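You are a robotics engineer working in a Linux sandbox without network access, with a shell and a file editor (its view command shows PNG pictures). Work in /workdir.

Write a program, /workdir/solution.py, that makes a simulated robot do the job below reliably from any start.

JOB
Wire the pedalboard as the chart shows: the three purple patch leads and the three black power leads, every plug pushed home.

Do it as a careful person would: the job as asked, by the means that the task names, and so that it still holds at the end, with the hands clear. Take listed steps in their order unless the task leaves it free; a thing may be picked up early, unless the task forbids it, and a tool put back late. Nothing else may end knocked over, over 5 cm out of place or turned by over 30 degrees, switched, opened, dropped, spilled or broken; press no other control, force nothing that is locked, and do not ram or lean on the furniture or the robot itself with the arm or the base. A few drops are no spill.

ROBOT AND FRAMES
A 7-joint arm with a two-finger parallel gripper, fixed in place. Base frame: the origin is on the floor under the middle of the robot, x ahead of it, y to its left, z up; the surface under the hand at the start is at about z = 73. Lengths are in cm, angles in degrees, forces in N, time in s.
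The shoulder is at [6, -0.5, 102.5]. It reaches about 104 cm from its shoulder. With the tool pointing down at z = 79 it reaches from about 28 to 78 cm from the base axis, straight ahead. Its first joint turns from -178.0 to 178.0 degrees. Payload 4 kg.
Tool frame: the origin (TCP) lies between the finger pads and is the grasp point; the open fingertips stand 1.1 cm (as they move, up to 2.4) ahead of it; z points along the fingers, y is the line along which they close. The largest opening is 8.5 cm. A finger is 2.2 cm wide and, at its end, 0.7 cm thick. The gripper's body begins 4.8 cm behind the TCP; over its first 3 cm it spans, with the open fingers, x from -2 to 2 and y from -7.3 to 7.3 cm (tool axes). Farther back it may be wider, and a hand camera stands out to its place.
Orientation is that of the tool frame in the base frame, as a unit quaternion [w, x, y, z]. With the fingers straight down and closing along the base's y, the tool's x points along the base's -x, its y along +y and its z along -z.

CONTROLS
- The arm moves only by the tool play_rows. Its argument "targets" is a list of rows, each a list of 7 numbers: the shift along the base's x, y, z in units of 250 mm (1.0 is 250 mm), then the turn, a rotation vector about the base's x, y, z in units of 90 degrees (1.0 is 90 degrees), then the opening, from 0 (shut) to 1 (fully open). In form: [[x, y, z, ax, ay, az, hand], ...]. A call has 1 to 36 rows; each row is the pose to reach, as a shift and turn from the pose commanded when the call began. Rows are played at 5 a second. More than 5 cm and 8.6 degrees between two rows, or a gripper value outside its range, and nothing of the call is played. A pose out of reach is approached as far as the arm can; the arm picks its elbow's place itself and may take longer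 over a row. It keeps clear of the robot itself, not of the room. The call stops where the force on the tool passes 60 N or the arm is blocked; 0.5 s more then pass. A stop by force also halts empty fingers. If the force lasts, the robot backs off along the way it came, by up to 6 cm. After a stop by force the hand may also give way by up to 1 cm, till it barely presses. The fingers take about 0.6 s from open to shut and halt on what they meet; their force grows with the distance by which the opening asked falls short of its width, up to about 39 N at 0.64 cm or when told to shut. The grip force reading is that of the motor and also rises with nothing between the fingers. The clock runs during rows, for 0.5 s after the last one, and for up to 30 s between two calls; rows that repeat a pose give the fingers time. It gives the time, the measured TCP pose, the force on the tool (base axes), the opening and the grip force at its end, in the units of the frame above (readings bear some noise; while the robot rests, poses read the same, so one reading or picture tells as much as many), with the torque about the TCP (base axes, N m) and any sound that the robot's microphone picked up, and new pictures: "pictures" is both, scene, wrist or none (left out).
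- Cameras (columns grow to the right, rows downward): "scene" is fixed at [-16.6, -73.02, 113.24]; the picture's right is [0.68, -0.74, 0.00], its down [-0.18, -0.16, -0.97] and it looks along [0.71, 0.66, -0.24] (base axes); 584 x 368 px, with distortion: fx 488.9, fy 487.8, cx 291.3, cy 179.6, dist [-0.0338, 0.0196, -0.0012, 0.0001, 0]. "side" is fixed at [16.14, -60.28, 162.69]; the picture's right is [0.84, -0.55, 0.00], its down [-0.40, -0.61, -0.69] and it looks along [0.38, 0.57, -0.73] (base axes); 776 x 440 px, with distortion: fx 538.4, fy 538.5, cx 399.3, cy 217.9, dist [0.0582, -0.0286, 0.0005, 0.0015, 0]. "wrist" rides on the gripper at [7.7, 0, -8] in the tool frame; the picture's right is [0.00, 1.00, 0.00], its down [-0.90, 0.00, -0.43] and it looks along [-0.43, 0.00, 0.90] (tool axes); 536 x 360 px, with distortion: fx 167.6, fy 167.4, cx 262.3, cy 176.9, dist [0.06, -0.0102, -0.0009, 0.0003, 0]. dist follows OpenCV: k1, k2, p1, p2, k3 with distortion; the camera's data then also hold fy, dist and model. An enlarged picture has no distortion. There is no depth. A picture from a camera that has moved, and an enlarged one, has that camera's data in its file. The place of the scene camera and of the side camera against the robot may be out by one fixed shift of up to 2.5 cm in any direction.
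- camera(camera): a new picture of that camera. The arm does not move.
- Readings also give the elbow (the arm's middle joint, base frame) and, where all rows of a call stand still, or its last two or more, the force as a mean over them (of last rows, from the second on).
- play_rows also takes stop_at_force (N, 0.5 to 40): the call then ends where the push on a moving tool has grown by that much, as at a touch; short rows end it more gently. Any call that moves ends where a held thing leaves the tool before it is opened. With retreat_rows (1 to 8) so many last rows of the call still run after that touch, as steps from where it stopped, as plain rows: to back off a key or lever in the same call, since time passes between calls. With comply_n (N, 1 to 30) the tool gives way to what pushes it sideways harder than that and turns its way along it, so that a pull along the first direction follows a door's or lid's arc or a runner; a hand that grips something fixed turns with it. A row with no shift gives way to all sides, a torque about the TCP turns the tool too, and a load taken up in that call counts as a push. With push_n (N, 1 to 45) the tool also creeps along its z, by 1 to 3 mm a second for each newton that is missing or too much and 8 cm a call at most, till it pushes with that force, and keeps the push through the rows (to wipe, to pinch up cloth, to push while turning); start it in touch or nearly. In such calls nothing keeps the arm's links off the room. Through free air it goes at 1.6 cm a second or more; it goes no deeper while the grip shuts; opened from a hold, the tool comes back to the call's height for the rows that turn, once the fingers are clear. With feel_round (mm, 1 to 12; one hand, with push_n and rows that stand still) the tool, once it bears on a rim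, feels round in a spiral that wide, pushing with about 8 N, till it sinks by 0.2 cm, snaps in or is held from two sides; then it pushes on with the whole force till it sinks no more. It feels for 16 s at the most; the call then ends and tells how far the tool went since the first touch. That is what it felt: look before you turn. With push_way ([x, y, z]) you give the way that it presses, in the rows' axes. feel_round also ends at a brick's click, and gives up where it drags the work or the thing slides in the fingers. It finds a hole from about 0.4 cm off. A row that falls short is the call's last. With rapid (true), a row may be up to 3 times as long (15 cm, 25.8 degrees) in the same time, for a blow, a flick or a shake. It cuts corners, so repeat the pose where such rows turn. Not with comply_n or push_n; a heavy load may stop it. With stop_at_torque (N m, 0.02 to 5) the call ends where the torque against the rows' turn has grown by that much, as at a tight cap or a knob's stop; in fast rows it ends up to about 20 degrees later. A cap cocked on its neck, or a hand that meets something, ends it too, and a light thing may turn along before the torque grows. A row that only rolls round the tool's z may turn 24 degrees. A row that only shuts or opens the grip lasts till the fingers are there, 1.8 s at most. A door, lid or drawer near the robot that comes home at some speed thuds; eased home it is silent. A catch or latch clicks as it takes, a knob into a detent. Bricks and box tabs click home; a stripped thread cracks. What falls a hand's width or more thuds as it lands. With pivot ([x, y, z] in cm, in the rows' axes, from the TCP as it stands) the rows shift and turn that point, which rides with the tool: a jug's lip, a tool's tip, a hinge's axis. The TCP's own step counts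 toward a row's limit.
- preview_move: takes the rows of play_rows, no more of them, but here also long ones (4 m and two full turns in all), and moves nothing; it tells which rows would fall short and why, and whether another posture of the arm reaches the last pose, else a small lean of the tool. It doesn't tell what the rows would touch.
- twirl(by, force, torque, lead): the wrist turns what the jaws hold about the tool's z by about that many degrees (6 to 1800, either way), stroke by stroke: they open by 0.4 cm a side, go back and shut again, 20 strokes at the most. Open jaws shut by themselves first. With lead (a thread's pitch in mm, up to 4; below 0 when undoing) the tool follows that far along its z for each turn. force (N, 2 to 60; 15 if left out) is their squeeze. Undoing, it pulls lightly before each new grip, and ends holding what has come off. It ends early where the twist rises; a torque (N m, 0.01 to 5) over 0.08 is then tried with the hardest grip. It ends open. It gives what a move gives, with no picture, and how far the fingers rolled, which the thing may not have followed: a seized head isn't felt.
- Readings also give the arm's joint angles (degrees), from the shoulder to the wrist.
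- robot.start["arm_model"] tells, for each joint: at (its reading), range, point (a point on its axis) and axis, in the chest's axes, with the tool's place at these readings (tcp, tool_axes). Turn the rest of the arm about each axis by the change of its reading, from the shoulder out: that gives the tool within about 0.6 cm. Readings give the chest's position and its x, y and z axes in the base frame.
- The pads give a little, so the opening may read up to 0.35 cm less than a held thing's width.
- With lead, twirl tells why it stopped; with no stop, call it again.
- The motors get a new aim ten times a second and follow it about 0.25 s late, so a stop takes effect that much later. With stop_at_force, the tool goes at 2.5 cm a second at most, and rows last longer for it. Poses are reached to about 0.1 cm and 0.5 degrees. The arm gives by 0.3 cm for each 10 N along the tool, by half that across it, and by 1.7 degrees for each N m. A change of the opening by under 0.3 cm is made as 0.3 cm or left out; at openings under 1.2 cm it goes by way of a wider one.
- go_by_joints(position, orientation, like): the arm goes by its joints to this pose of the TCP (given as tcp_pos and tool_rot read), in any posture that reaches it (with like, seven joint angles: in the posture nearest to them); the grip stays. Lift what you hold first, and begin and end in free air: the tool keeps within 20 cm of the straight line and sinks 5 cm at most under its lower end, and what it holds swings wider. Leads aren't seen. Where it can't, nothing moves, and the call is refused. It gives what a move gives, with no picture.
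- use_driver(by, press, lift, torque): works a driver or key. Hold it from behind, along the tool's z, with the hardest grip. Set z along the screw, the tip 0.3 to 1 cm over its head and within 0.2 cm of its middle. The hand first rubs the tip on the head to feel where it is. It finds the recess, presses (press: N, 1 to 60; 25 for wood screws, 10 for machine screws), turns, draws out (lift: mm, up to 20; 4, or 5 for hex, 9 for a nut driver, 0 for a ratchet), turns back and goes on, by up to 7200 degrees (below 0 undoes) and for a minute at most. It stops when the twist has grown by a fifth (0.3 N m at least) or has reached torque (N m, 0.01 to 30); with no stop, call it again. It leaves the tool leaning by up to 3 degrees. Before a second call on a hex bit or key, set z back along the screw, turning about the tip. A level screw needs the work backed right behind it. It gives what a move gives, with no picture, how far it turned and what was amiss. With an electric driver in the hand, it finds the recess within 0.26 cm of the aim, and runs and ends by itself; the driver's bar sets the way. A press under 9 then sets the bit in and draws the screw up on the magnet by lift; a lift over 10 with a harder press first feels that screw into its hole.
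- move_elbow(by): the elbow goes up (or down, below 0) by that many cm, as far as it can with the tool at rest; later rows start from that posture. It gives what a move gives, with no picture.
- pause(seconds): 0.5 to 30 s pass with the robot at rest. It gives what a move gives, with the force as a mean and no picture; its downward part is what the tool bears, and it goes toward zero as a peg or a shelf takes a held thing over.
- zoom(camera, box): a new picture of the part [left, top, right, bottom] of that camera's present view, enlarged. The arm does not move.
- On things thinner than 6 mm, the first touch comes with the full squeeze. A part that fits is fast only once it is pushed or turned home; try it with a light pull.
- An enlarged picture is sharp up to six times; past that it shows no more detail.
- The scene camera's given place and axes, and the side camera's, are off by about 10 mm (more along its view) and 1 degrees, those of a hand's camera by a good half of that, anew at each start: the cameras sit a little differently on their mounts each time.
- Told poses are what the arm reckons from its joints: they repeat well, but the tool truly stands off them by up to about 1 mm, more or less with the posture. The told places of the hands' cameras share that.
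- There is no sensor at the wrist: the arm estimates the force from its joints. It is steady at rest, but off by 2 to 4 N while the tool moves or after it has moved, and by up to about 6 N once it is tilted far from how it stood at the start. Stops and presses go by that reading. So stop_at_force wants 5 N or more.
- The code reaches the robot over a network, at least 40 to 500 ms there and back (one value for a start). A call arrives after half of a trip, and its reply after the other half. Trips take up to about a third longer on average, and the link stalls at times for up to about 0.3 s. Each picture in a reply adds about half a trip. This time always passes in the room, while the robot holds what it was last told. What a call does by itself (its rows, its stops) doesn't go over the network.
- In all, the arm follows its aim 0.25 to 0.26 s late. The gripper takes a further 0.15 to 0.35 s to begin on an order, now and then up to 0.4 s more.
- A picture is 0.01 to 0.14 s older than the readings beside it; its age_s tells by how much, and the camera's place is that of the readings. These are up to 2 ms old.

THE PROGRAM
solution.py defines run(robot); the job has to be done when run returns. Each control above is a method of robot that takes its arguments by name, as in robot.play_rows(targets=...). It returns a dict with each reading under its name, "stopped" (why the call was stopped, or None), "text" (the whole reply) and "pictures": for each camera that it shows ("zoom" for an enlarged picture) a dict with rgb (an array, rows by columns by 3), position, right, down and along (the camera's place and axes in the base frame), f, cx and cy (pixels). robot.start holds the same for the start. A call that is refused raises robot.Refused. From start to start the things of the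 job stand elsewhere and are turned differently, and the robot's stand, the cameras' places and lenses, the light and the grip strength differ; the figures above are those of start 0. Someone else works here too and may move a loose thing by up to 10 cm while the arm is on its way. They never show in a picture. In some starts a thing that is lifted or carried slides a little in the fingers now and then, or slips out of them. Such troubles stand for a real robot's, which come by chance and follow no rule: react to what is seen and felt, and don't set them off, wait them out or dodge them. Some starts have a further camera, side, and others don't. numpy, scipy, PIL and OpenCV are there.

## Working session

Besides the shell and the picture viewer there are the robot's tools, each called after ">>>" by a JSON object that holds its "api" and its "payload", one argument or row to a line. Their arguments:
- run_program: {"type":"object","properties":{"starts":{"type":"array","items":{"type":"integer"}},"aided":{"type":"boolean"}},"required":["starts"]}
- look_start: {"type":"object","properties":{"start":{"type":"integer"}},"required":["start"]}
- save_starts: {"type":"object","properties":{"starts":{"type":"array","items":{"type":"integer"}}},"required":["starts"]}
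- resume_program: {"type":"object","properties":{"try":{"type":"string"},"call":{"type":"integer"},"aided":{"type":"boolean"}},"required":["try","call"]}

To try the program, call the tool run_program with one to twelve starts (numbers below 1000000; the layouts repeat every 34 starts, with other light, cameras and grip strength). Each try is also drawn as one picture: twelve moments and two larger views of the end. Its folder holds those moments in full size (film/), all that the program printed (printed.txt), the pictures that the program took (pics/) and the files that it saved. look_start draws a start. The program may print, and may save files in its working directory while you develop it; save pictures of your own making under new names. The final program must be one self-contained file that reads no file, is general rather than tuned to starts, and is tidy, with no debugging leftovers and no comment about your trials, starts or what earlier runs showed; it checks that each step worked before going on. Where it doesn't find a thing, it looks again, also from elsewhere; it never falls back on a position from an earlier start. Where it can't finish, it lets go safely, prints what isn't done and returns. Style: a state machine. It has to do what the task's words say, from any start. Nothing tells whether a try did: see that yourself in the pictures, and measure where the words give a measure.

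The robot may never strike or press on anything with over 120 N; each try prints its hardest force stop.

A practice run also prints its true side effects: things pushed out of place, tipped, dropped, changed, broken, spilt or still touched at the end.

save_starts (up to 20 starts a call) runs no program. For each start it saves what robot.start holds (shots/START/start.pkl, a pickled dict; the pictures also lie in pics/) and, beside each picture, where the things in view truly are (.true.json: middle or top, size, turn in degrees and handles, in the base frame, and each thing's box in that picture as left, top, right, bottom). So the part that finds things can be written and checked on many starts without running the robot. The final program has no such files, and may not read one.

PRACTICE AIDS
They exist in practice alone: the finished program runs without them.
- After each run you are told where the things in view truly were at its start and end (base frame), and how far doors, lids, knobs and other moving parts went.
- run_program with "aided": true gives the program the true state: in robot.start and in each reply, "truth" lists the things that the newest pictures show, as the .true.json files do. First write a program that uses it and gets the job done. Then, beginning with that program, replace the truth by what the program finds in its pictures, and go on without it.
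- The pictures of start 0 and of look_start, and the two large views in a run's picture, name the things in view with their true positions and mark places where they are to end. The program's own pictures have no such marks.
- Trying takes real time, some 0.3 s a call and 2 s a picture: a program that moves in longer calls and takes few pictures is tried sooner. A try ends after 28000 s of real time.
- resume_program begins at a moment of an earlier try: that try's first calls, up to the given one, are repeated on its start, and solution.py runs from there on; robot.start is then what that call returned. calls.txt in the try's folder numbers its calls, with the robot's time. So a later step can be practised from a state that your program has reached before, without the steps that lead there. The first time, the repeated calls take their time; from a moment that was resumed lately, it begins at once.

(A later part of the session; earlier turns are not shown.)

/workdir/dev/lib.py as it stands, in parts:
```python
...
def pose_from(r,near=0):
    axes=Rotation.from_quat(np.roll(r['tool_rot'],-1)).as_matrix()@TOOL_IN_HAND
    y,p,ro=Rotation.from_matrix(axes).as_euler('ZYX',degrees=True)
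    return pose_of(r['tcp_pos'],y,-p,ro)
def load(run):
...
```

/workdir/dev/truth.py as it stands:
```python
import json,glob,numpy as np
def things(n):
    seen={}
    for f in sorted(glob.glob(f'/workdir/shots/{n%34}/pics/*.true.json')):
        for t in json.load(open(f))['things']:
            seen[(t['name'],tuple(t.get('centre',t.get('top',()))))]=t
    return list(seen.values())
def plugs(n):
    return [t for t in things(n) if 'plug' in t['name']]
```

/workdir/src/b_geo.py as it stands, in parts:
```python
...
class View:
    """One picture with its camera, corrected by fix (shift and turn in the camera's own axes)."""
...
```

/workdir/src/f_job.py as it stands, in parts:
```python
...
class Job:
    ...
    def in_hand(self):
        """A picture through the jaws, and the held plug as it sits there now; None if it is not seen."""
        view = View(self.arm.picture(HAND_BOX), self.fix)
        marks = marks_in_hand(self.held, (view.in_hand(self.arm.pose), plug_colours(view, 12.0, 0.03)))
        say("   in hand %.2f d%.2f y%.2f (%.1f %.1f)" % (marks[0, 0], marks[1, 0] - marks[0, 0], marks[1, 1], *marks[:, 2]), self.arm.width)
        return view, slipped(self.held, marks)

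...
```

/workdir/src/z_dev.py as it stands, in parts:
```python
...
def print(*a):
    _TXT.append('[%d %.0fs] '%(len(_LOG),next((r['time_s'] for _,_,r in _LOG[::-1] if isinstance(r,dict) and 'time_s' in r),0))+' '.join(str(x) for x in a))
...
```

>>> {"api": "run_program", "payload": {
  "starts": [0,1,3,4,5,6,7,8,9,10,11,12]
}}

```text
start 0: the program ran to its end; ended at 736 s after 380 calls; force stops 0; side effects: none; picture: runs/014_start0/film.png
truly, at the start (base frame, cm): purple patch lead middle [74.1, 40.4, 73.3]; purple jack plug middle [70.8, 29.9, 73.6], turned 151.0 degrees; purple jack plug middle [67.1, 31.9, 73.6], turned 151.0 degrees; purple patch lead middle [44.2, 37.0, 74.5]; purple jack plug middle [55.1, 38.9, 74.8], turned -91.0 degrees; purple jack plug middle [55.0, 34.7, 74.8], turned -91.0 degrees; purple patch lead middle [33.8, 22.8, 74.5]; purple jack plug middle [35.7, 12.0, 74.8], turned 179.0 degrees; purple jack plug middle [31.5, 12.0, 74.8], turned 179.0 degrees; black power lead middle [33.0, -15.3, 74.5]; black power plug middle [31.1, -4.1, 74.8], turned -1.0 degrees; black power plug middle [35.3, -4.2, 74.8], turned -1.0 degrees; black power lead middle [68.6, -38.9, 73.3]; black power plug middle [71.4, -27.8, 73.6], turned -25.0 degrees; black power plug middle [75.2, -29.6, 73.6], turned -25.0 degrees; black power lead middle [43.5, -29.0, 74.5]
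truly, at the end (base frame, cm): purple patch lead middle [36.8, 23.1, 76.5]; purple jack plug middle [47.3, 25.5, 78.5], turned -91.0 degrees; purple jack plug middle [47.1, 20.6, 78.5], turned -91.0 degrees; purple patch lead middle [36.0, -9.1, 76.7]; purple jack plug middle [46.5, -7.4, 78.5], turned -92.0 degrees; purple jack plug middle [46.4, -11.8, 78.5], turned -91.0 degrees; purple patch lead middle [37.2, 6.8, 76.4]; purple jack plug middle [46.9, 14.4, 78.5], turned -91.0 degrees; purple jack plug middle [46.7, -1.2, 78.5], turned -92.0 degrees; black power lead middle [35.6, 3.1, 76.4]; black power plug middle [46.2, 9.7, 78.5], turned -91.0 degrees; black power plug middle [45.9, -4.3, 78.5], turned -92.0 degrees; black power lead middle [35.9, 10.8, 77.0]; black power plug middle [46.4, 17.5, 78.5], turned -92.0 degrees; black power plug middle [46.1, 3.5, 78.5], turned 88.0 degrees; black power lead middle [36.4, -3.9, 76.6]
[381 736s] All six leads are plugged in.

start 1: the program ran to its end; ended at 717 s after 389 calls; force stops 0; side effects: none; picture: runs/014_start1/film.png
truly, at the start (base frame, cm): purple patch lead middle [18.1, 78.9, 73.3]; purple jack plug middle [29.0, 76.8, 73.6], turned -112.0 degrees; purple patch lead middle [11.7, 57.7, 74.5]; purple jack plug middle [18.0, 66.7, 74.8], turned -46.0 degrees; purple jack plug middle [20.9, 63.7, 74.8], turned -46.0 degrees; purple patch lead middle [14.5, 40.3, 74.5]; purple jack plug middle [23.6, 34.0, 74.8], turned -136.0 degrees; purple jack plug middle [20.5, 31.1, 74.8], turned -136.0 degrees; black power lead middle [41.0, 12.9, 74.5]; black power plug middle [31.7, 19.5, 74.8], turned 44.0 degrees; black power plug middle [34.8, 22.4, 74.8], turned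 44.0 degrees; black power lead middle [77.2, 30.0, 73.3]; black power plug middle [66.5, 33.9, 73.6], turned 59.0 degrees; black power plug middle [68.6, 37.5, 73.6], turned 59.0 degrees; black power lead middle [58.1, 10.7, 74.5]; black power plug middle [64.7, 20.0, 74.8], turned -46.0 degrees
truly, at the end (base frame, cm): purple patch lead middle [16.5, 42.7, 76.5]; purple jack plug middle [22.1, 51.8, 78.5], turned -46.0 degrees; purple jack plug middle [25.5, 48.3, 78.5], turned -46.0 degrees; purple patch lead middle [38.7, 19.3, 76.8]; purple jack plug middle [44.9, 28.0, 78.5], turned -46.0 degrees; purple jack plug middle [48.0, 24.9, 78.5], turned -46.0 degrees; purple patch lead middle [28.3, 31.5, 76.4]; purple jack plug middle [29.8, 43.8, 78.5], turned -46.0 degrees; purple jack plug middle [40.6, 32.5, 78.5], turned -46.0 degrees; black power lead middle [29.8, 27.7, 76.3]; black power plug middle [32.6, 39.9, 78.5], turned -46.0 degrees; black power plug middle [42.3, 29.8, 78.5], turned -47.0 degrees; black power lead middle [24.4, 33.1, 76.6]; black power plug middle [27.2, 45.5, 78.5], turned -45.0 degrees; black power plug middle [36.9, 35.4, 78.5], turned -46.0 degrees; black power lead middle [35.2, 23.3, 76.6]
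[390 717s] All six leads are plugged in.

start 3: the program ran to its end; ended at 712 s after 400 calls; force stops 0; side effects: none; picture: runs/014_start3/film.png
truly, at the start (base frame, cm): purple patch lead middle [71.6, 45.2, 73.3]; purple jack plug middle [78.4, 36.5, 73.6], turned -153.0 degrees; purple jack plug middle [74.6, 34.6, 73.6], turned -153.0 degrees; purple patch lead middle [43.5, 46.7, 74.5]; purple jack plug middle [54.3, 48.8, 74.8], turned -90.0 degrees; purple jack plug middle [54.2, 44.6, 74.8], turned -90.0 degrees; purple patch lead middle [33.3, 32.3, 74.5]; purple jack plug middle [35.4, 21.5, 74.8], turned 180.0 degrees; purple jack plug middle [31.2, 21.5, 74.8], turned 180.0 degrees; black power lead middle [33.1, -5.8, 74.5]; black power plug middle [31.1, 5.4, 74.8], turned 0.0 degrees; black power plug middle [35.3, 5.4, 74.8], turned 0.0 degrees; black power lead middle [71.8, -31.0, 73.3]; black power plug middle [69.1, -19.9, 73.6], turned 3.0 degrees; black power plug middle [73.3, -19.7, 73.6], turned 3.0 degrees; black power lead middle [43.9, -19.3, 74.5]
truly, at the end (base frame, cm): purple patch lead middle [36.3, 32.9, 76.5]; purple jack plug middle [46.8, 35.2, 78.5], turned -91.0 degrees; purple jack plug middle [46.7, 30.3, 78.5], turned -90.0 degrees; purple patch lead middle [36.0, 0.2, 76.8]; purple jack plug middle [46.4, 2.3, 78.5], turned -91.0 degrees; purple jack plug middle [46.5, -2.1, 78.5], turned -90.0 degrees; purple patch lead middle [37.0, 16.4, 76.4]; purple jack plug middle [46.6, 24.1, 78.5], turned -90.0 degrees; purple jack plug middle [46.5, 8.5, 78.5], turned -91.0 degrees; black power lead middle [35.4, 12.6, 76.2]; black power plug middle [45.9, 19.4, 78.5], turned -90.0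 degrees; black power plug middle [45.9, 5.4, 78.5], turned -91.0 degrees; black power lead middle [35.4, 20.4, 76.6]; black power plug middle [46.0, 27.2, 78.5], turned -90.0 degrees; black power plug middle [45.9, 13.2, 78.5], turned -90.0 degrees; black power lead middle [36.3, 5.7, 76.6]
[401 712s] All six leads are plugged in.

start 4: the program ran to its end; ended at 756 s after 443 calls; force stops 0; side effects: none; picture: runs/014_start4/film.png
truly, at the start (base frame, cm): purple patch lead middle [34.1, 80.5, 73.3]; purple jack plug middle [42.0, 72.8, 73.6], turned -145.0 degrees; purple jack plug middle [38.6, 70.4, 73.6], turned -145.0 degrees; purple patch lead middle [17.6, 56.5, 74.5]; purple jack plug middle [23.8, 65.6, 74.8], turned -45.0 degrees; purple jack plug middle [26.7, 62.7, 74.8], turned -45.0 degrees; purple patch lead middle [20.8, 39.2, 74.5]; purple jack plug middle [30.0, 33.0, 74.8], turned -135.0 degrees; purple jack plug middle [27.0, 30.1, 74.8], turned -135.0 degrees; black power lead middle [47.9, 12.3, 74.5]; black power plug middle [38.4, 18.7, 74.8], turned 45.0 degrees; black power plug middle [41.4, 21.6, 74.8], turned 45.0 degrees; black power lead middle [83.2, 21.4, 73.3]; black power plug middle [76.8, 30.9, 73.6], turned 23.0 degrees; black power plug middle [80.6, 32.6, 73.6], turned 23.0 degrees; black power lead middle [65.0, 10.5, 74.5]
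truly, at the end (base frame, cm): purple patch lead middle [22.6, 41.6, 76.5]; purple jack plug middle [28.2, 50.8, 78.5], turned -45.0 degrees; purple jack plug middle [31.6, 47.3, 78.5], turned -45.0 degrees; purple patch lead middle [45.3, 18.6, 76.8]; purple jack plug middle [51.4, 27.5, 78.5], turned -45.0 degrees; purple jack plug middle [54.4, 24.3, 78.5], turned -45.0 degrees; purple patch lead middle [34.8, 30.6, 76.4]; purple jack plug middle [36.0, 42.9, 78.5], turned -45.0 degrees; purple jack plug middle [47.0, 31.9, 78.5], turned -45.0 degrees; black power lead middle [36.2, 26.9, 76.3]; black power plug middle [38.8, 39.1, 78.5], turned -44.0 degrees; black power plug middle [48.7, 29.2, 78.5], turned -46.0 degrees; black power lead middle [30.9, 32.1, 76.6]; black power plug middle [33.3, 44.6, 78.5], turned -45.0 degrees; black power plug middle [43.2, 34.7, 78.5], turned -45.0 degrees; black power lead middle [41.8, 22.6, 76.6]
[444 756s] All six leads are plugged in.

start 5: the program ran to its end; ended at 788 s after 357 calls; force stops 0; side effects: none; picture: runs/014_start5/film.png
truly, at the start (base frame, cm): purple patch lead middle [75.0, 27.3, 73.3]; purple jack plug middle [75.4, 16.2, 73.6], turned 171.0 degrees; purple jack plug middle [71.3, 16.9, 73.6], turned 171.0 degrees; purple patch lead middle [43.5, 20.6, 74.5]; purple jack plug middle [54.4, 22.7, 74.8], turned -90.0 degrees; purple jack plug middle [54.3, 18.5, 74.8], turned -90.0 degrees; purple patch lead middle [33.4, 6.2, 74.5]; purple jack plug middle [35.5, -4.6, 74.8], turned 180.0 degrees; purple jack plug middle [31.3, -4.6, 74.8], turned 180.0 degrees; black power lead middle [33.3, -32.0, 74.5]; black power plug middle [31.2, -20.7, 74.8], turned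 0.0 degrees; black power plug middle [35.4, -20.8, 74.8], turned 0.0 degrees; black power lead middle [69.6, -49.9, 73.3]; black power plug middle [68.4, -38.6, 73.6], turned -5.0 degrees; black power plug middle [72.6, -38.9, 73.6], turned -5.0 degrees; black power lead middle [44.1, -45.4, 74.5]
truly, at the end (base frame, cm): purple patch lead middle [36.6, 5.6, 76.7]; purple jack plug middle [46.8, 9.1, 78.5], turned -89.0 degrees; purple jack plug middle [46.9, 4.2, 78.5], turned -90.0 degrees; purple patch lead middle [36.2, -25.7, 76.7]; purple jack plug middle [46.7, -23.8, 78.5], turned -90.0 degrees; purple jack plug middle [46.7, -28.2, 78.5], turned -91.0 degrees; purple patch lead middle [37.1, -9.8, 76.4]; purple jack plug middle [46.7, -2.0, 78.5], turned -90.0 degrees; purple jack plug middle [46.7, -17.6, 78.5], turned -91.0 degrees; black power lead middle [35.5, -13.4, 76.4]; black power plug middle [46.1, -6.7, 78.5], turned -90.0 degrees; black power plug middle [46.0, -20.7, 78.5], turned -91.0 degrees; black power lead middle [35.9, -5.4, 77.1]; black power plug middle [46.0, -12.9, 78.5], turned -90.0 degrees; black power plug middle [46.1, 1.1, 78.5], turned 121.0 degrees; black power lead middle [36.5, -20.5, 76.6]
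[358 788s] All six leads are plugged in.

start 6: the program ran to its end; ended at 682 s after 402 calls; force stops 0; side effects: none; picture: runs/014_start6/film.png
truly, at the start (base frame, cm): purple patch lead middle [65.6, 27.8, 73.3]; purple jack plug middle [68.5, 17.2, 73.6], turned -176.0 degrees; purple jack plug middle [64.3, 16.9, 73.6], turned -176.0 degrees; purple patch lead middle [43.5, 19.6, 74.5]; purple jack plug middle [54.3, 21.8, 74.8], turned -90.0 degrees; purple jack plug middle [54.4, 17.5, 74.8], turned -90.0 degrees; purple patch lead middle [33.6, 5.1, 74.5]; purple jack plug middle [35.8, -5.7, 74.8], turned -180.0 degrees; purple jack plug middle [31.6, -5.8, 74.8], turned -180.0 degrees; black power lead middle [33.8, -33.1, 74.5]; black power plug middle [31.6, -21.9, 74.8], turned 0.0 degrees; black power plug middle [35.8, -21.9, 74.8], turned 0.0 degrees; black power lead middle [66.8, -51.2, 73.3]; black power plug middle [69.1, -40.0, 73.6], turned -22.0 degrees; black power plug middle [73.0, -41.6, 73.6], turned -22.0 degrees; black power lead middle [44.7, -46.4, 74.5]
truly, at the end (base frame, cm): purple patch lead middle [36.5, 5.4, 76.5]; purple jack plug middle [46.9, 8.1, 78.5], turned -89.0 degrees; purple jack plug middle [46.9, 3.2, 78.5], turned -90.0 degrees; purple patch lead middle [36.6, -26.8, 76.8]; purple jack plug middle [47.1, -24.8, 78.5], turned -90.0 degrees; purple jack plug middle [47.1, -29.2, 78.5], turned -90.0 degrees; purple patch lead middle [37.4, -10.8, 76.4]; purple jack plug middle [47.0, -3.0, 78.5], turned -90.0 degrees; purple jack plug middle [47.0, -18.6, 78.5], turned -90.0 degrees; black power lead middle [35.8, -14.6, 76.3]; black power plug middle [46.3, -7.7,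 78.5], turned -89.0 degrees; black power plug middle [46.4, -21.7, 78.5], turned -90.0 degrees; black power lead middle [36.2, -7.0, 77.2]; black power plug middle [46.3, 0.1, 78.5], turned 90.0 degrees; black power plug middle [46.4, -13.9, 78.5], turned 90.0 degrees; black power lead middle [36.8, -21.5, 76.6]
[403 682s] All six leads are plugged in.

start 7: the program ran to its end; ended at 991 s after 522 calls; force stops 0; side effects: none; picture: runs/014_start7/film.png
truly, at the start (base frame, cm): purple patch lead middle [73.6, 42.9, 73.3]; purple jack plug middle [74.9, 31.9, 73.6], turned 176.0 degrees; purple jack plug middle [70.7, 32.3, 73.6], turned 176.0 degrees; purple patch lead middle [44.1, 33.8, 74.5]; purple jack plug middle [55.0, 35.9, 74.8], turned -90.0 degrees; purple jack plug middle [54.9, 31.7, 74.8], turned -90.0 degrees; purple patch lead middle [34.0, 19.4, 74.5]; purple jack plug middle [36.1, 8.6, 74.8], turned 180.0 degrees; purple jack plug middle [31.9, 8.6, 74.8], turned 180.0 degrees; black power lead middle [33.9, -18.8, 74.5]; black power plug middle [31.8, -7.5, 74.8], turned 0.0 degrees; black power plug middle [36.0, -7.6, 74.8], turned 0.0 degrees; black power lead middle [69.8, -36.7, 73.3]; black power plug middle [67.1, -25.6, 73.6], turned 3.0 degrees; black power plug middle [71.3, -25.4, 73.6], turned 3.0 degrees; black power lead middle [44.6, -32.2, 74.5]
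truly, at the end (base frame, cm): purple patch lead middle [37.3, 20.6, 77.1]; purple jack plug middle [47.5, 17.4, 78.5], turned -90.0 degrees; purple jack plug middle [47.5, 22.3, 78.5], turned -91.0 degrees; purple patch lead middle [36.7, -12.6, 76.7]; purple jack plug middle [47.1, -10.6, 78.5], turned -90.0 degrees; purple jack plug middle [47.3, -15.0, 78.5], turned -90.0 degrees; purple patch lead middle [37.7, 3.5, 76.4]; purple jack plug middle [47.4, 11.2, 78.5], turned -90.0 degrees; purple jack plug middle [47.2, -4.4, 78.5], turned -91.0 degrees; black power lead middle [36.1, -0.3, 76.2]; black power plug middle [46.7, 6.5, 78.5], turned -90.0 degrees; black power plug middle [46.6, -7.5, 78.5], turned -91.0 degrees; black power lead middle [36.1, 7.4, 76.6]; black power plug middle [46.7, 14.3, 78.5], turned -89.0 degrees; black power plug middle [46.6, 0.3, 78.5], turned -90.0 degrees; black power lead middle [37.1, -7.2, 76.5]
[523 991s] All six leads are plugged in.

start 8: the program ran to its end; ended at 853 s after 525 calls; force stops 0; side effects: none; picture: runs/014_start8/film.png
truly, at the start (base frame, cm): purple patch lead middle [33.9, 73.5, 73.3]; purple jack plug middle [41.1, 65.2, 73.6], turned -150.0 degrees; purple jack plug middle [37.4, 63.1, 73.6], turned -150.0 degrees; purple patch lead middle [18.4, 51.0, 74.5]; purple jack plug middle [24.5, 60.2, 74.8], turned -45.0 degrees; purple jack plug middle [27.5, 57.2, 74.8], turned -45.0 degrees; purple patch lead middle [21.6, 33.7, 74.5]; purple jack plug middle [30.7, 27.6, 74.8], turned -135.0 degrees; purple jack plug middle [27.8, 24.6, 74.8], turned -135.0 degrees; black power lead middle [48.7, 6.9, 74.5]; black power plug middle [39.2, 13.3, 74.8],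 turned 45.0 degrees; black power plug middle [42.2, 16.2, 74.8], turned 45.0 degrees; black power lead middle [84.4, 15.0, 73.3]; black power plug middle [76.1, 22.9, 73.6], turned 35.0 degrees; black power plug middle [79.6, 25.3, 73.6], turned 35.0 degrees; black power lead middle [65.8, 5.1, 74.5]
truly, at the end (base frame, cm): purple patch lead middle [33.9, 73.5, 73.3]; purple jack plug middle [41.1, 65.2, 73.6], turned -150.0 degrees; purple jack plug middle [37.4, 63.1, 73.6], turned -150.0 degrees; purple patch lead middle [46.2, 13.2, 76.8]; purple jack plug middle [52.2, 22.1, 78.5], turned -45.0 degrees; purple jack plug middle [55.3, 19.0, 78.5], turned -45.0 degrees; purple patch lead middle [35.5, 25.1, 76.4]; purple jack plug middle [36.7, 37.4, 78.5], turned -45.0 degrees; purple jack plug middle [47.8, 26.5, 78.5], turned -45.0 degrees; black power lead middle [37.0, 21.4, 76.3]; black power plug middle [39.6, 33.7, 78.5], turned -45.0 degrees; black power plug middle [49.5, 23.8, 78.5], turned -45.0 degrees; black power lead middle [31.6, 26.7, 76.7]; black power plug middle [34.1, 39.2, 78.5], turned -44.0 degrees; black power plug middle [44.0, 29.3, 78.6], turned -44.0 degrees; black power lead middle [42.6, 17.3, 76.6]
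[526 853s] Not plugged: BOOST IN, INPUT OUT.

start 9: the program ran to its end; ended at 1301 s after 685 calls; force stops 0; side effects: none; picture: runs/014_start9/film.png
truly, at the start (base frame, cm): purple patch lead middle [20.0, 77.8, 73.3]; purple jack plug middle [30.3, 73.8, 73.6], turned -123.0 degrees; purple jack plug middle [28.0, 70.3, 73.6], turned -123.0 degrees; purple patch lead middle [9.4, 58.2, 74.5]; purple jack plug middle [15.4, 67.4, 74.8], turned -45.0 degrees; purple jack plug middle [18.4, 64.5, 74.8], turned -44.0 degrees; purple patch lead middle [12.7, 40.9, 74.5]; purple jack plug middle [21.9, 34.9, 74.8], turned -135.0 degrees; purple jack plug middle [18.9, 31.9, 74.8], turned -134.0 degrees; black power lead middle [39.9, 14.2, 74.5]; black power plug middle [30.4, 20.6, 74.8], turned 45.0 degrees; black power plug middle [33.4, 23.6, 74.8], turned 46.0 degrees; black power lead middle [76.2, 21.6, 73.3]; black power plug middle [70.0, 31.4, 73.6], turned 17.0 degrees; black power plug middle [74.0, 32.7, 73.6], turned 17.0 degrees; black power lead middle [57.1, 12.6, 74.5]
truly, at the end (base frame, cm): purple patch lead middle [39.6, 3.4, 74.0]; purple jack plug middle [42.9, 8.8, 75.3], turned -80.0 degrees; purple jack plug middle [49.7, 11.8, 74.9], turned -40.0 degrees; purple patch lead middle [40.8, 8.1, 74.5]; purple jack plug middle [48.5, 15.6, 74.9], turned -56.0 degrees; purple jack plug middle [45.6, 16.9, 74.8], turned -18.0 degrees; purple patch lead middle [26.2, 29.5, 75.4]; purple jack plug middle [20.2, 42.0, 74.9], turned -6.0 degrees; purple jack plug middle [39.0, 33.9, 78.5], turned -45.0 degrees; black power lead middle [28.3, 30.4, 77.3]; black power plug middle [30.7, 41.0, 78.5], turned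 139.0 degrees; black power plug middle [40.7, 31.2, 78.4], turned 133.0 degrees; black power lead middle [76.2, 21.6, 73.3]; black power plug middle [70.0, 31.4, 73.6], turned 17.0 degrees; black power plug middle [74.0, 32.7, 73.6], turned 17.0 degrees; black power lead middle [33.9, 24.6, 76.6]
tion.py", line 593, in play
    reply = self.robot.play_rows(targets=rows, **options)
  File "solution.py", line 1357, in call
    if rep.get('time_s',0)>_LIMIT: raise RuntimeError('dev time limit')
                                   ^^^^^^^^^^^^^^^^^^^^^^^^^^^^^^^^^^^^
RuntimeError: dev time limit

start 10: the program ran to its end; ended at 584 s after 334 calls; force stops 0; side effects: none; picture: runs/014_start10/film.png
truly, at the start (base frame, cm): purple patch lead middle [64.9, 39.3, 73.3]; purple jack plug middle [67.5, 28.6, 73.6], turned -177.0 degrees; purple jack plug middle [63.3, 28.4, 73.6], turned -177.0 degrees; purple patch lead middle [42.6, 30.6, 74.5]; purple jack plug middle [53.4, 32.7, 74.8], turned -90.0 degrees; purple jack plug middle [53.4, 28.5, 74.8], turned -90.0 degrees; purple patch lead middle [32.5, 16.2, 74.5]; purple jack plug middle [34.6, 5.4, 74.8], turned 180.0 degrees; purple jack plug middle [30.4, 5.4, 74.8], turned 180.0 degrees; black power lead middle [32.4, -21.9, 74.5]; black power plug middle [30.3, -10.7, 74.8], turned 0.0 degrees; black power plug middle [34.5, -10.7, 74.8], turned 0.0 degrees; black power lead middle [68.4, -38.5, 73.3]; black power plug middle [65.7, -27.4, 73.6], turned 3.0 degrees; black power plug middle [69.9, -27.2, 73.6], turned 3.0 degrees; black power lead middle [43.2, -35.4, 74.5]
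truly, at the end (base frame, cm): purple patch lead middle [35.5, 16.4, 76.5]; purple jack plug middle [45.8, 19.1, 78.5], turned -90.0 degrees; purple jack plug middle [45.9, 14.2, 78.5], turned -90.0 degrees; purple patch lead middle [35.3, -15.4, 76.6]; purple jack plug middle [45.8, -13.8, 78.5], turned -90.0 degrees; purple jack plug middle [45.7, -18.2, 78.5], turned -90.0 degrees; purple patch lead middle [36.1, 0.3, 76.4]; purple jack plug middle [45.7, 8.0, 78.5], turned -90.0 degrees; purple jack plug middle [45.7, -7.5, 78.5], turned -91.0 degrees; black power lead middle [34.6, -3.4, 76.3]; black power plug middle [45.1, 3.3, 78.5], turned -90.0 degrees; black power plug middle [45.1, -10.6, 78.5], turned -91.0 degrees; black power lead middle [34.6, 4.2, 76.7]; black power plug middle [45.2, 11.1, 78.5], turned -89.0 degrees; black power plug middle [45.1, -2.9, 78.5], turned -90.0 degrees; black power lead middle [35.6, -10.4, 76.6]
[335 584s] All six leads are plugged in.

start 11: the program ran to its end; ended at 748 s after 366 calls; force stops 0; side effects: none; picture: runs/014_start11/film.png
truly, at the start (base frame, cm): purple patch lead middle [72.3, 40.0, 73.3]; purple jack plug middle [72.6, 29.0, 73.6], turned 170.0 degrees; purple jack plug middle [68.4, 29.7, 73.6], turned 170.0 degrees; purple patch lead middle [43.0, 33.3, 74.5]; purple jack plug middle [53.9, 35.3, 74.8], turned -91.0 degrees; purple jack plug middle [53.8, 31.1, 74.8], turned -90.0 degrees; purple patch lead middle [32.9, 18.9, 74.5]; purple jack plug middle [34.9, 8.1, 74.8], turned 179.0 degrees; purple jack plug middle [30.7, 8.2, 74.8], turned 180.0 degrees; black power lead middle [32.6, -19.2, 74.5]; black power plug middle [30.5, -8.0, 74.8],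 turned -1.0 degrees; black power plug middle [34.7, -8.0, 74.8], turned -1.0 degrees; black power lead middle [64.5, -33.4, 73.3]; black power plug middle [65.0, -22.0, 73.6], turned -13.0 degrees; black power plug middle [69.0, -23.0, 73.6], turned -13.0 degrees; black power lead middle [43.2, -32.7, 74.5]
truly, at the end (base frame, cm): purple patch lead middle [35.9, 19.0, 76.5]; purple jack plug middle [46.3, 21.8, 78.5], turned -90.0 degrees; purple jack plug middle [46.3, 16.9, 78.5], turned -91.0 degrees; purple patch lead middle [35.4, -13.0, 76.7]; purple jack plug middle [45.9, -11.1, 78.5], turned -91.0 degrees; purple jack plug middle [45.9, -15.5, 78.5], turned -91.0 degrees; purple patch lead middle [36.5, 3.0, 76.4]; purple jack plug middle [46.2, 10.7, 78.5], turned -91.0 degrees; purple jack plug middle [46.0, -4.9, 78.5], turned -91.0 degrees; black power lead middle [34.9, -0.6, 76.3]; black power plug middle [45.5, 6.0, 78.5], turned -91.0 degrees; black power plug middle [45.3, -8.0, 78.5], turned -91.0 degrees; black power lead middle [34.9, 6.9, 76.7]; black power plug middle [45.5, 13.8, 78.5], turned -90.0 degrees; black power plug middle [45.4, -0.2, 78.5], turned -91.0 degrees; black power lead middle [35.8, -7.7, 76.6]
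[367 748s] All six leads are plugged in.

start 12: the program ran to its end; ended at 901 s after 541 calls; force stops 0; side effects: none; picture: runs/014_start12/film.png
truly, at the start (base frame, cm): purple patch lead middle [69.4, 31.6, 73.3]; purple jack plug middle [69.0, 20.6, 73.6], turned 167.0 degrees; purple jack plug middle [64.9, 21.5, 73.6], turned 167.0 degrees; purple patch lead middle [43.1, 25.4, 74.5]; purple jack plug middle [53.9, 27.6, 74.8], turned -90.0 degrees; purple jack plug middle [53.9, 23.4, 74.8], turned -90.0 degrees; purple patch lead middle [33.1, 10.9, 74.5]; purple jack plug middle [35.2, 0.1, 74.8], turned -180.0 degrees; purple jack plug middle [31.0, 0.1, 74.8], turned -180.0 degrees; black power lead middle [33.2, -27.2, 74.5]; black power plug middle [31.1, -16.0, 74.8], turned 0.0 degrees; black power plug middle [35.3, -16.0, 74.8], turned 0.0 degrees; black power lead middle [65.3, -47.8, 73.3]; black power plug middle [65.9, -36.4, 73.6], turned -14.0 degrees; black power plug middle [69.9, -37.4, 73.6], turned -14.0 degrees; black power lead middle [44.1, -40.6, 74.5]
truly, at the end (base frame, cm): purple patch lead middle [36.2, 10.4, 76.6]; purple jack plug middle [46.5, 13.9, 78.5], turned -91.0 degrees; purple jack plug middle [46.5, 9.0, 78.5], turned -89.0 degrees; purple patch lead middle [36.0, -21.0, 76.7]; purple jack plug middle [46.5, -18.9, 78.5], turned -90.0 degrees; purple jack plug middle [46.5, -23.4, 78.5], turned -90.0 degrees; purple patch lead middle [37.0, -5.2, 76.4]; purple jack plug middle [46.5, 2.8, 78.5], turned -90.0 degrees; purple jack plug middle [46.6, -12.7, 78.5], turned -90.0 degrees; black power lead middle [35.3, -8.7, 76.3]; black power plug middle [45.8, -1.9, 78.5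], turned -89.0 degrees; black power plug middle [45.9, -15.8, 78.5], turned -91.0 degrees; black power lead middle [35.3, -1.2, 76.7]; black power plug middle [45.8, 5.9, 78.5], turned -90.0 degrees; black power plug middle [45.8, -8.0, 78.5], turned 90.0 degrees; black power lead middle [36.3, -15.6, 76.5]
[542 901s] All six leads are plugged in.
```

```bash
cd /workdir && cat > tmp/odd.py <<'EOF'
import sys,re,glob
for d in sorted(glob.glob('/workdir/runs/%s_start*'%sys.argv[1]),key=lambda s:int(s.split('start')[1])):
    if len(sys.argv)>2 and d.split('start')[1] not in sys.argv[2:]: continue
    out=[]; cur=''
    for l in open(d+'/notes.txt'):
        l=l.rstrip(); m=re.match(r'\[(\d+) (\d+)s\] +(.*)',l)
        if not m: out.append(l[:100]); continue
        c,t,x=m.groups(); odd=False
        if ' plug [' in x:
            cur=x.split(' plug')[0]; odd='PROPPED' in x or float(x.split('score ')[1].split()[0])<0.7
        elif x.startswith('in hand'):
            f,dd,y,s1,s2=map(float,re.findall(r'-?[\d.]+',x)[:5]); odd=abs(f)>0.3 or abs(dd)>0.13 or s1<0.35 or s2<0.75
        elif x.startswith('socket'): odd=max(abs(float(a)) for a in re.findall(r'-?[\d.]+',x))>0.3
        elif x.startswith('seat'): o,s,q=map(float,x.split()[-3:]); odd=abs(o)>0.25 or abs(s)>0.25 or q<0.6
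        elif x.startswith('grasp'): odd='False' in x or abs(float(x.split('short ')[1].split()[0]))>0.2
        elif x.startswith('press'): odd=float(x.split()[2])>17
        elif x.startswith('stop'): odd=False
        elif x.startswith(('row','All six')): odd=False
        elif x.startswith('chart'): odd=len(x.split('plugs')[1].split())!=12
        elif x.startswith('REFUSED go_by'): x='REF'; odd=True
        elif x.startswith('!!'): x='!! '+re.sub(r'out of reach, approached as far as the arm can: |\(1 is at the shoulder\)|None ','',x[3:])[:70]; odd=True
        else: odd=True
        if x=='MISS': x+=' '+cur
        if odd: out.append('c%s %s'%(c,re.sub(r' +',' ',x)))
    print('==',d.split('/')[-1],' | '.join(out))
EOF
python3 tmp/odd.py 014 0 1 3 4 5 6 7 10 11 12
```

```text
== 014_start0 c188 PHASER OUT plug [ -3.4 -10.4 0.7] -9 free 0.00 -4 score -0.00 0.00 | c244 POWER 18V plug [ 28.7 -36.1 -0.6] 65 free -0.13 -3 score 0.81 0.85 PROPPED | c249 grasp False [-20. 22. 0.] short 0.02 width 1.12 | c252 put down [ 9. -41. 1.] 45 | c257 grasp True [0. 0. 0.] short -0.61 width 2.01 | c273 in hand 0.30 d-0.25 y-0.06 (0.5 1.2) 1.12 | c279 in hand 0.45 d-0.32 y0.02 (0.7 1.1) 1.09 | c314 BOOST IN plug [20.2 27.3 -0.5] -116 free 0.07 -5 score 0.91 0.96 PROPPED | c319 grasp False [-180. 5. 0.] short -0.08 width 1.33 | c322 put down [ 9. 29. 1.] -71
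== 014_start1 c37 chart [23. 5. -1.] plugs b8,-34 b20,-26 b24,-24 b8,-38 b14,-28 b14,-22 b-15,-12 b-11,-12 p-16,7 p-11,7 p6,28 p6,33 p22,34 | c59 MISS PHASER IN | c97 POWER 9V plug [-15.4 -11.8 0.6] 90 free -0.16 -2 score 0.77 0.81 PROPPED | c104 in hand 0.34 d-0.27 y0.06 (0.8 1.1) 1.12 | c109 in hand 0.19 d-0.27 y0.04 (0.7 1.1) 1.12 | c145 POWER 12V plug [ 7.8 -33.5 0.6] 0 free 0.24 3 score 0.63 0.68 | c157 in hand 0.03 d-0.15 y0.08 (0.8 1.1) 1.08 | c241 POWER 18V plug [ 23.7 -24.4 -0.6] 99 free 0.17 -14 score 0.90 0.97 PROPPED | c242 !! ['row 19 (row 19: joint 4 at its end ; short by 0.2 cm and 4.0 degrees | c251 in hand 0.23 d-0.31 y0.09 (0.9 1.2) 1.12 | c257 in hand 0.10 d-0.30 y0.06 (0.8 1.2) 1.12 | c260 press 0.38 22 6 | c261 MISS POWER 18V | c267 press 0.43 21 5 | c268 MISS POWER 18V | c274 press 0.37 24 9 | c275 MISS POWER 18V | c278 put down [-9. 12. 1.] 0 | c286 in hand 0.36 d-0.09 y0.08 (0.9 1.0) 1.12 | c291 in hand 0.42 d-0.14 y0.06 (0.7 1.1) 1.08 | c294 press 0.11 23 9 | c295 MISS POWER 18V | c338 grasp False [ 0. -10. 7.] short -0.02 width 1.36 | c341 put down [ 9. 30. 1.] -65 | c349 in hand 0.54 d-0.04 y-0.04 (0.8 1.1) 1.27 | c354 in hand 0.61 d-0.10 y0.08 (0.9 1.1) 1.27
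== 014_start3 c3 REF | c127 in hand 0.08 d-0.07 y0.00 (0.3 1.1) 1.12 | c249 !! ["row 6 (row 6: the arm would meet the robot's body; short by 1.9 cm a | c252 !! ["row 1 (row 1: the arm would meet the robot's body; short by 2.4 cm a | c255 POWER 18V plug [-29.4 -26.3 -0.6] 87 free 0.45 -8 score -0.02 -0.01 | c257 !! ['row 12 (row 12: joint 1 at its end ; short by 2.4 cm and 0.0 degrees | c265 POWER 18V plug [-24.4 32.1 -0.6] 160 free -0.04 1 score 0.00 0.00 | c271 POWER 18V plug [-24.3 41.4 -0.6] 149 free -0.63 7 score 0.01 0.02 | c291 in hand 0.33 d-0.22 y0.00 (0.6 1.2) 1.12 | c331 grasp False [20. 10. 7.] short -0.00 width 1.31 | c334 put down [ 7. 28. 1.] -42 | c342 in hand 0.64 d-0.06 y0.05 (1.0 1.1) 1.34 | c347 in hand 0.70 d-0.08 y-0.02 (0.9 1.0) 1.34
== 014_start4 c37 chart [20. -2. -1.] plugs b-22,-18 b8,-34 b20,-30 b24,-32 b8,-38 b-16,-12 b-11,-12 b-22,2 b-22,-3 p-16,7 p-11,7 p6,28 p6,32 p22,27 p26,26 | c92 POWER 9V plug [-15.5 -11.8 0.6] 90 free -0.16 -2 score 0.79 0.82 PROPPED | c97 grasp False [ 0. -2. 0.] short -0.04 width 1.13 | c100 put down [ -7. -12. 1.] 90 | c136 in hand -0.37 d0.27 y-0.02 (0.3 1.1) 1.13 | c245 POWER 18V plug [-27.9 -18.7 -0.6] -54 free 0.43 14 score -0.02 -0.01 | c251 POWER 18V plug [-22.4 35.7 -0.6] 174 free -0.37 -2 score 0.01 0.02 | c262 grasp False [-48. 25. 0.] short 0.04 width 0.0 | c276 grasp False [-48. 32. 0.] short -0.06 width 0.0 | c290 grasp False [-35. 32. 0.] short -0.11 width 0.0 | c299 POWER 18V plug [ 26.2 -32.2 -0.6] 62 free 0.38 -2 score 0.84 0.88 PROPPED | c304 grasp False [-48. 23. -7.] short -0.04 width 0.0 | c318 grasp False [-48. 32. 0.] short 0.01 width 1.13 | c321 put down [ 3. -41. 1.] 10 | c326 grasp True [0. 0. 0.] short -0.98 width 2.07 | c335 POWER 18V plug [ 4.6 -42.8 0.6] -50 free 0.18 5 score 0.87 0.92 PROPPED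 | c342 in hand -0.27 d0.16 y0.04 (1.0 1.2) 1.13 | c348 in hand -0.30 d0.16 y-0.02 (0.7 1.1) 1.13 | c384 !! ['row 12 (row 12: joint 4 at its end ; short by 0.4 cm and 5.0 degrees | c391 grasp False [ 0. -18. 7.] short 0.05 width 1.31 | c394 put down [ 8. 30. 1.] -70 | c402 in hand 0.69 d-0.05 y0.08 (0.7 1.1) 1.29 | c407 in hand 0.72 d-0.08 y-0.03 (0.9 1.1) 1.29
== 014_start5 c37 chart [18. -3. -1.] plugs b-22,-20 b8,-38 b8,-34 b22,-30 b26,-30 b14,-24 b-16,-12 b-11,-12 p-16,7 p-11,7 p6,28 p6,33 p4,28 p25,29 p29,28 | c117 PHASER 9V plug [ 14.2 -22.6 -0.6] -93 free 0.02 0 score 0.13 0.13 | c230 in hand 0.37 d-0.18 y0.00 (0.9 1.1) 1.29 | c243 POWER 18V plug [ 21.6 -29.5 -0.6] 75 free 0.65 -18 score 0.67 0.79 PROPPED | c248 grasp False [20. 0. -7.] short 0.03 width 1.01 | c251 put down [ 9. -32. 1.] 65 | c252 lost 0.84 | c261 POWER 18V plug [ 8.6 -30.5 0.6] 110 free 0.12 -1 score 0.65 0.68 | c297 in hand 0.14 d-0.15 y-0.04 (0.9 1.1) 1.2 | c322 in hand 0.12 d-0.23 y-0.02 (0.9 1.1) 1.29
== 014_start6 c127 in hand 0.03 d-0.11 y-0.04 (0.3 1.2) 1.12 | c188 PHASER OUT plug [-2.8 7.4 0.7] -4 free 0.12 3 score -0.01 0.11 | c243 POWER 18V plug [-23.1 27.1 -0.6] -87 free -0.51 -5 score 0.14 0.17 | c251 !! ['row 9 (row 9: joint 4 at its end ; short by 0.2 cm and 7.0 degrees)' | c258 grasp False [ 35. -18. 0.] short 0.06 width 1.12 | c261 put down [ 1. -34. 1.] 58 | c267 grasp True [-0. 0. 0.] short -0.32 width 1.12 | c269 in hand -1.45 d0.72 y-0.19 (0.3 0.6) 1.12 | c275 in hand -1.49 d-0.27 y-0.19 (0.2 0.6) 1.12 | c277 put down [-9. 12. 1.] 0 | c285 in hand -1.39 d-0.47 y-0.25 (0.3 0.6) 1.21 | c290 in hand -1.39 d-0.50 y-0.10 (0.2 0.7) 1.21 | c292 put down [-5. 14. 1.] 0 | c387 MISS INPUT OUT
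== 014_start7 c37 chart [18. 1. -1.] plugs b8,-38 b8,-34 b24,-30 b20,-30 b-16,-12 b-11,-12 p-16,7 p-11,6 p6,28 p6,32 | c128 in hand 0.14 d-0.07 y0.06 (0.2 1.1) 1.11 | c141 POWER 12V plug [ 7.8 -33.6 0.6] 1 free 0.31 3 score 0.59 0.67 PROPPED | c148 in hand -0.31 d0.25 y0.06 (1.0 1.2) 1.11 | c153 in hand -0.28 d0.18 y0.04 (0.9 1.1) 1.11 | c238 POWER 18V plug [ 12.4 -27.3 0.6] -97 free 0.00 0 score 0.06 0.06 | c454 BOOST IN plug [27.4 30.3 -0.5] -92 free -0.25 -4 score 0.71 0.74 PROPPED | c459 grasp False [132. 14. 0.] short -0.09 width 1.29 | c462 put down [ 9. 30. 1.] -64
== 014_start10 c251 in hand 0.34 d-0.30 y-0.04 (0.8 1.1) 1.12 | c298 in hand 0.12 d-0.21 y0.01 (0.8 1.1) 1.29
== 014_start11 c37 chart [24. 1. -1.] plugs b8,-33 b23,-26 b19,-26 b8,-38 b14,-25 b-11,-12 b-16,-12 p-16,7 p-11,7 p6,28 p6,33 p22,29 p26,28 | c238 POWER 18V plug [-13.5 -4.2 0.6] 142 free 0.37 3 score -0.01 -0.01 | c245 POWER 18V plug [-27.7 21.2 -0.6] 90 free 0.33 6 score 0.01 0.01 | c252 POWER 18V plug [-10.1 18. 0.6] 111 free 0.00 0 score 0.00 0.00 | c258 POWER 18V plug [ 13.8 -24.4 -0.6] -95 free 0.36 -7 score 0.18 0.18 | c264 POWER 18V plug [ 13.8 -16.7 -0.6] -94 free -0.08 -1 score 0.16 0.17 | c284 in hand 0.19 d-0.16 y-0.04 (0.6 1.2) 1.11 | c331 in hand 0.39 d-0.04 y-0.04 (0.8 1.1) 1.27
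== 014_start12 c3 REF | c38 chart [20. -1. -1.] plugs b8,-33 b8,-38 b19,-32 b23,-33 b-11,-12 b-16,-12 p-16,7 p-11,7 p6,28 p6,33 p4,28 p4,32 p19,28 p23,27 | c84 MISS BOOST OUT | c90 MISS BOOST OUT | c96 MISS BOOST OUT | c99 put down [-9. 11. 1.] 0 | c130 in hand 0.18 d-0.16 y-0.02 (1.0 1.1) 1.12 | c135 in hand 0.06 d-0.16 y0.05 (0.9 1.1) 1.12 | c155 in hand 0.21 d-0.19 y0.00 (1.0 1.1) 1.08 | c158 in hand 0.18 d-0.16 y0.06 (0.5 1.1) 1.12 | c203 in hand 0.15 d-0.16 y0.00 (1.0 1.1) 1.12 | c206 in hand 0.18 d-0.14 y0.08 (0.9 1.1) 1.12 | c272 grasp False [-0. 0. -7.] short -0.04 width 1.12 | c275 put down [ 9. -40. 1.] 61 | c283 in hand 0.83 d-0.12 y0.06 (1.0 1.1) 1.12 | c289 in hand 0.79 d-0.16 y0.04 (0.9 1.1) 1.08 | c309 in hand 0.12 d-0.16 y0.02 (1.0 1.1) 1.21 | c312 in hand 0.01 d-0.19 y0.02 (1.0 1.1) 1.21 | c316 MISS BOOST 18V | c323 press 0.59 18 8 | c324 MISS BOOST 18V | c330 press 0.23 21 10 | c331 MISS BOOST 18V | c334 put down [-6. 15. 1.] 0 | c342 in hand 0.14 d-0.15 y0.04 (0.9 1.0) 1.12 | c345 in hand 0.22 d-0.18 y0.05 (0.9 1.0) 1.12 | c369 in hand 0.13 d-0.15 y0.05 (1.0 1.3) 1.28 | c372 MISS BOOST IN | c378 MISS BOOST IN | c384 MISS BOOST IN | c387 put down [-8. 18. 1.] 0 | c403 MISS BOOST IN | c409 MISS BOOST IN | c415 MISS BOOST IN | c418 put down [-8. 18. 1.] 0 | c434 MISS BOOST IN | c440 MISS BOOST IN | c446 MISS BOOST IN | c449 put down [-8. 18. 1.] 0 | c460 BOOST IN plug [-8. 17.3 0.7] 22 free 0.36 -6 score 0.77 1.06 PROPPED | c475 MISS BOOST IN | c481 MISS BOOST IN | c487 MISS BOOST IN | c490 put down [-8. 18. 1.] 0 | c506 press 2.20 19 3
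```

```bash
cd /workdir && python3 tmp/odd.py 014 9 | cut -c1-3000; cat > tmp/t_aim.py <<'EOF'
import sys; sys.path.insert(0,'dev')
from lib import *
L,S,P,row=load('014_start10')
print([ (k,v) for k,v in L[251][2].items() if k not in('pictures',)], L[251][0])
for i in range(244,260):
    n,k,r=L[i]
    if n=='play_rows': print(i,len(k['targets']),np.array(k['targets'][-1])*[25,25,25,90,90,90,8.5],r['tcp_pos'],pose_from(r)[3:],r['time_s'])
    elif n=='zoom':
        p=next(p for p in P if p['i']==i); print(i,'zoom',View(p['pic']).in_hand(p['pose']).position,p['pic'].get('age_s'))
EOF
python3 tmp/t_aim.py
```

```text
== 014_start9 c82 refind 0.73 (array([-0.54, 0.24, 0. ]), np.float64(0.6)) | c87 refind 0.73 (array([0., 0., 0.]), np.float64(0.0)) | c92 refind 0.73 (array([0., 0., 0.]), np.float64(0.0)) | c95 put down [-9. 11. 1.] 0 | c108 refind 0.73 (array([0., 0., 0.]), np.float64(-0.0)) | c113 refind 0.73 (array([-0.08, 0.09, 0. ]), np.float64(0.0)) | c118 refind 0.73 (array([0.01, 0.01, 0. ]), np.float64(0.2)) | c121 put down [-9. 11. 1.] 0 | c134 refind 0.74 (array([ 0.07, -0.26, 0. ]), np.float64(0.0)) | c139 refind 0.74 (array([0.01, 0.18, 0. ]), np.float64(-0.5)) | c144 refind 0.73 (array([-0.09, -0.09, 0. ]), np.float64(0.5)) | c147 put down [-8. 11. 1.] 0 | c169 refind 0.73 (array([0.09, 0.09, 0. ]), np.float64(-0.3)) | c174 refind 0.74 (array([ 0.08, -0.09, 0. ]), np.float64(0.0)) | c179 refind 0.74 (array([-0.08, 0.09, 0. ]), np.float64(-0.0)) | c182 put down [-8. 11. 1.] 0 | c195 refind 0.74 (array([0., 0., 0.]), np.float64(0.0)) | c200 refind 0.73 (array([ 0.08, -0.09, 0. ]), np.float64(0.0)) | c205 refind 0.74 (array([0.01, 0.01, 0. ]), np.float64(-0.0)) | c208 put down [-8. 11. 1.] 0 | c221 refind 0.73 (array([-0.06, 0.01, 0. ]), np.float64(0.3)) | c226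 refind 0.74 (array([-0.03, 0.07, 0. ]), np.float64(-0.2)) | c231 refind 0.73 (array([0., 0., 0.]), np.float64(0.0)) | c234 put down [-8. 11. 1.] 0 | c244 BOOST OUT plug [-8.2 10.8 0.7] 36 free 0.29 1 score 0.95 1.04 PROPPED | c254 in hand -0.35 d0.15 y0.06 (0.7 1.2) 1.35 | c256 refind 0.73 (array([0.01, 0.01, 0. ]), np.float64(-0.0)) | c259 in hand -0.30 d0.15 y0.04 (0.8 1.2) 1.35 | c261 refind 0.73 (array([-0.06, 0.01, 0. ]), np.float64(0.0)) | c264 in hand -0.30 d0.14 y0.06 (0.7 1.2) 1.35 | c266 refind 0.73 (array([ 0.05, -0.19, 0. ]), np.float64(0.2)) | c269 put down [-9. 11. 1.] 0 | c282 refind 0.73 (array([-0.17, 0.17, 0. ]), np.float64(0.0)) | c287 refind 0.73 (array([0.18, 0. , 0. ]), np.float64(-0.2)) | c292 refind 0.73 (array([-0.01, -0.01, 0. ]), np.float64(0.0)) | c295 put down [-9. 11. 1.] 0 | c308 refind 0.73 (array([-0.05, 0.02, 0. ]), np.float64(-0.0)) | c313 refind 0.74 (array([ 0.23, -0.2 , 0. ]), np.float64(-0.2)) | c318 refind 0.73 (array([-0.08, 0.27, 0. ]), np.float64(0.0)) | c321 put down [-8. 11. 1.] 0 | c343 refind 0.73 (array([-0.09, -0.08, 0. ]), np.float64(0.2)) | c348 refind 0.72 (array([0., 0., 0.]), np.float64(0.3)) | c353 refind 0.73 (array([0.09, 0.08, 0. ]), np.float64(-0.5)) | c356 put down [-8. 11. 1.] 0 | c379 in hand -0.06 d-0.17 y0.06 (0.9 1.1) 1.11 | c381 refind 0.75 (array([-0.06, -0.16, 0. ]), np.float64(0.3)) | c384 in hand -0.11 d-0.16 y0.04 (0.9 1.1) 1.08 | c386 refind 0.74 (array([0.08, 0.09, 0. ]), np.float64(-0.2)) | c389 in hand -0.08 d-0.16 y0.04 (0.9 1.1) 1.08 | c391 refind 0.74 (array([-0.03, -0.1 , 0. ]), np.float64(0.0)) | c394 put down [-6. 7. 1.] 0 | c402 in hand 1.28 d-0.50 y-0.29 (0.4 0.6) 1.08 | c407 in hand 1.38 d-0.62 y-0.30 (0.4 0.6) 1.08 | c409 put down [-6. -2. 1.] 0 | c417 in hand -0.39 d-0.09 y0.11 (0.7 1.1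) 1.08 | c422 in hand -0
[('stopped', None), ('text', "time_s: 447.2\ntcp_pos: [42.79, -2.88, 80.22]\ntool_rot: [-0.051, 0.004, 0.999, 0.0]\nforce: [-1.2, -0.7, -0.7]\nwrist_torque: [0.07, -0.25, 0.11]\ngrip_width: 1.12\ngrasp_force: 34.0\njoint angles: [-28.1, 39.0, -34.6, 113.4, -149.0, -43.5, -26.2]\nelbow: [28.8, -12.89, 135.41]\njoints allow a turn about the tool's z of: [170.0, -240.0]\nchest position: [0.0, -0.02, 102.47]\nchest axes: [[1.0, 0.0, 0.0], [0.0, 1.0, 0.0], [0.0, 0.0, 1.0]]"), ('time_s', 447.2), ('tcp_pos', [42.79, -2.88, 80.22]), ('tool_rot', [-0.051, 0.004, 0.999, 0.0]), ('force', [-1.2, -0.7, -0.7]), ('wrist_torque', [0.07, -0.25, 0.11]), ('grip_width', 1.12), ('grasp_force', 34.0), ('joint angles', [-28.1, 39.0, -34.6, 113.4, -149.0, -43.5, -26.2]), ('elbow', [28.8, -12.89, 135.41]), ("joints allow a turn about the tool's z of", [170.0, -240.0]), ('chest position', [0.0, -0.02, 102.47]), ('chest axes', [[1.0, 0.0, 0.0], [0.0, 1.0, 0.0], [0.0, 0.0, 1.0]])] play_rows
244 zoom [-7.78 -0.01  7.97] 0.018
245 36 [-29.04  27.9   36.96   0.17  -0.22 -71.01   0.  ] [40.95, 0.01, 119.32] [22.01  0.09 -0.13] 432.3
246 11 [  0.09  25.41   0.     0.     0.   -22.28   0.  ] [41.09, 25.37, 119.34] [ 0. -0.  0.] 435.1
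247 4 [0. 0. 0. 0. 0. 0. 0.] [41.1, 25.35, 119.33] [ 0. -0.  0.] 436.5
248 29 [  0.66 -28.22 -33.71   0.     0.    -0.21   0.  ] [41.71, -2.83, 85.64] [-0.46  0.11  0.12] 442.9
249 10 [ 0.04 -0.02 -5.21 -0.11  0.11  0.24  0.  ] [41.78, -2.89, 80.42] [ 0.   -0.    0.11] 446.1
250 zoom [-7.67 -0.07  7.96] 0.042
251 2 [ 1.02  0.07 -0.18 -0.1   5.6  -0.21  0.  ] [42.79, -2.88, 80.22] [-0.46 -5.84 -0.02] 447.2
252 5 [ 1.31  0.06  0.02  0.02 -0.24  0.24  0.  ] [43.38, -2.81, 80.31] [-0.13 -5.5  -0.24] 448.7
253 8 [ 1.52 -0.01  0.    0.    0.    0.    0.  ] [44.37, -2.81, 80.34] [-0.24 -6.07 -0.24] 450.9
254 1 [-0.43  0.    0.    0.    0.    0.    0.  ] [44.36, -2.81, 80.32] [-0.13 -5.62 -0.24] 451.7
255 4 [0.   0.   0.   0.   0.   0.   1.79] [44.35, -2.81, 80.32] [-0.13 -5.5  -0.24] 453.7
256 6 [0.   0.   7.32 0.   0.   0.   1.79] [44.47, -2.8, 87.61] [-0.13 -5.5  -0.24] 455.5
258 11 [-4.53 23.18  6.52  0.22 -5.5  -0.1   1.79] [39.98, 20.4, 94.07] [-0.23 -0.12  0.34] 459.9
259 zoom [-7.69 -0.07  7.95] 0.036
```

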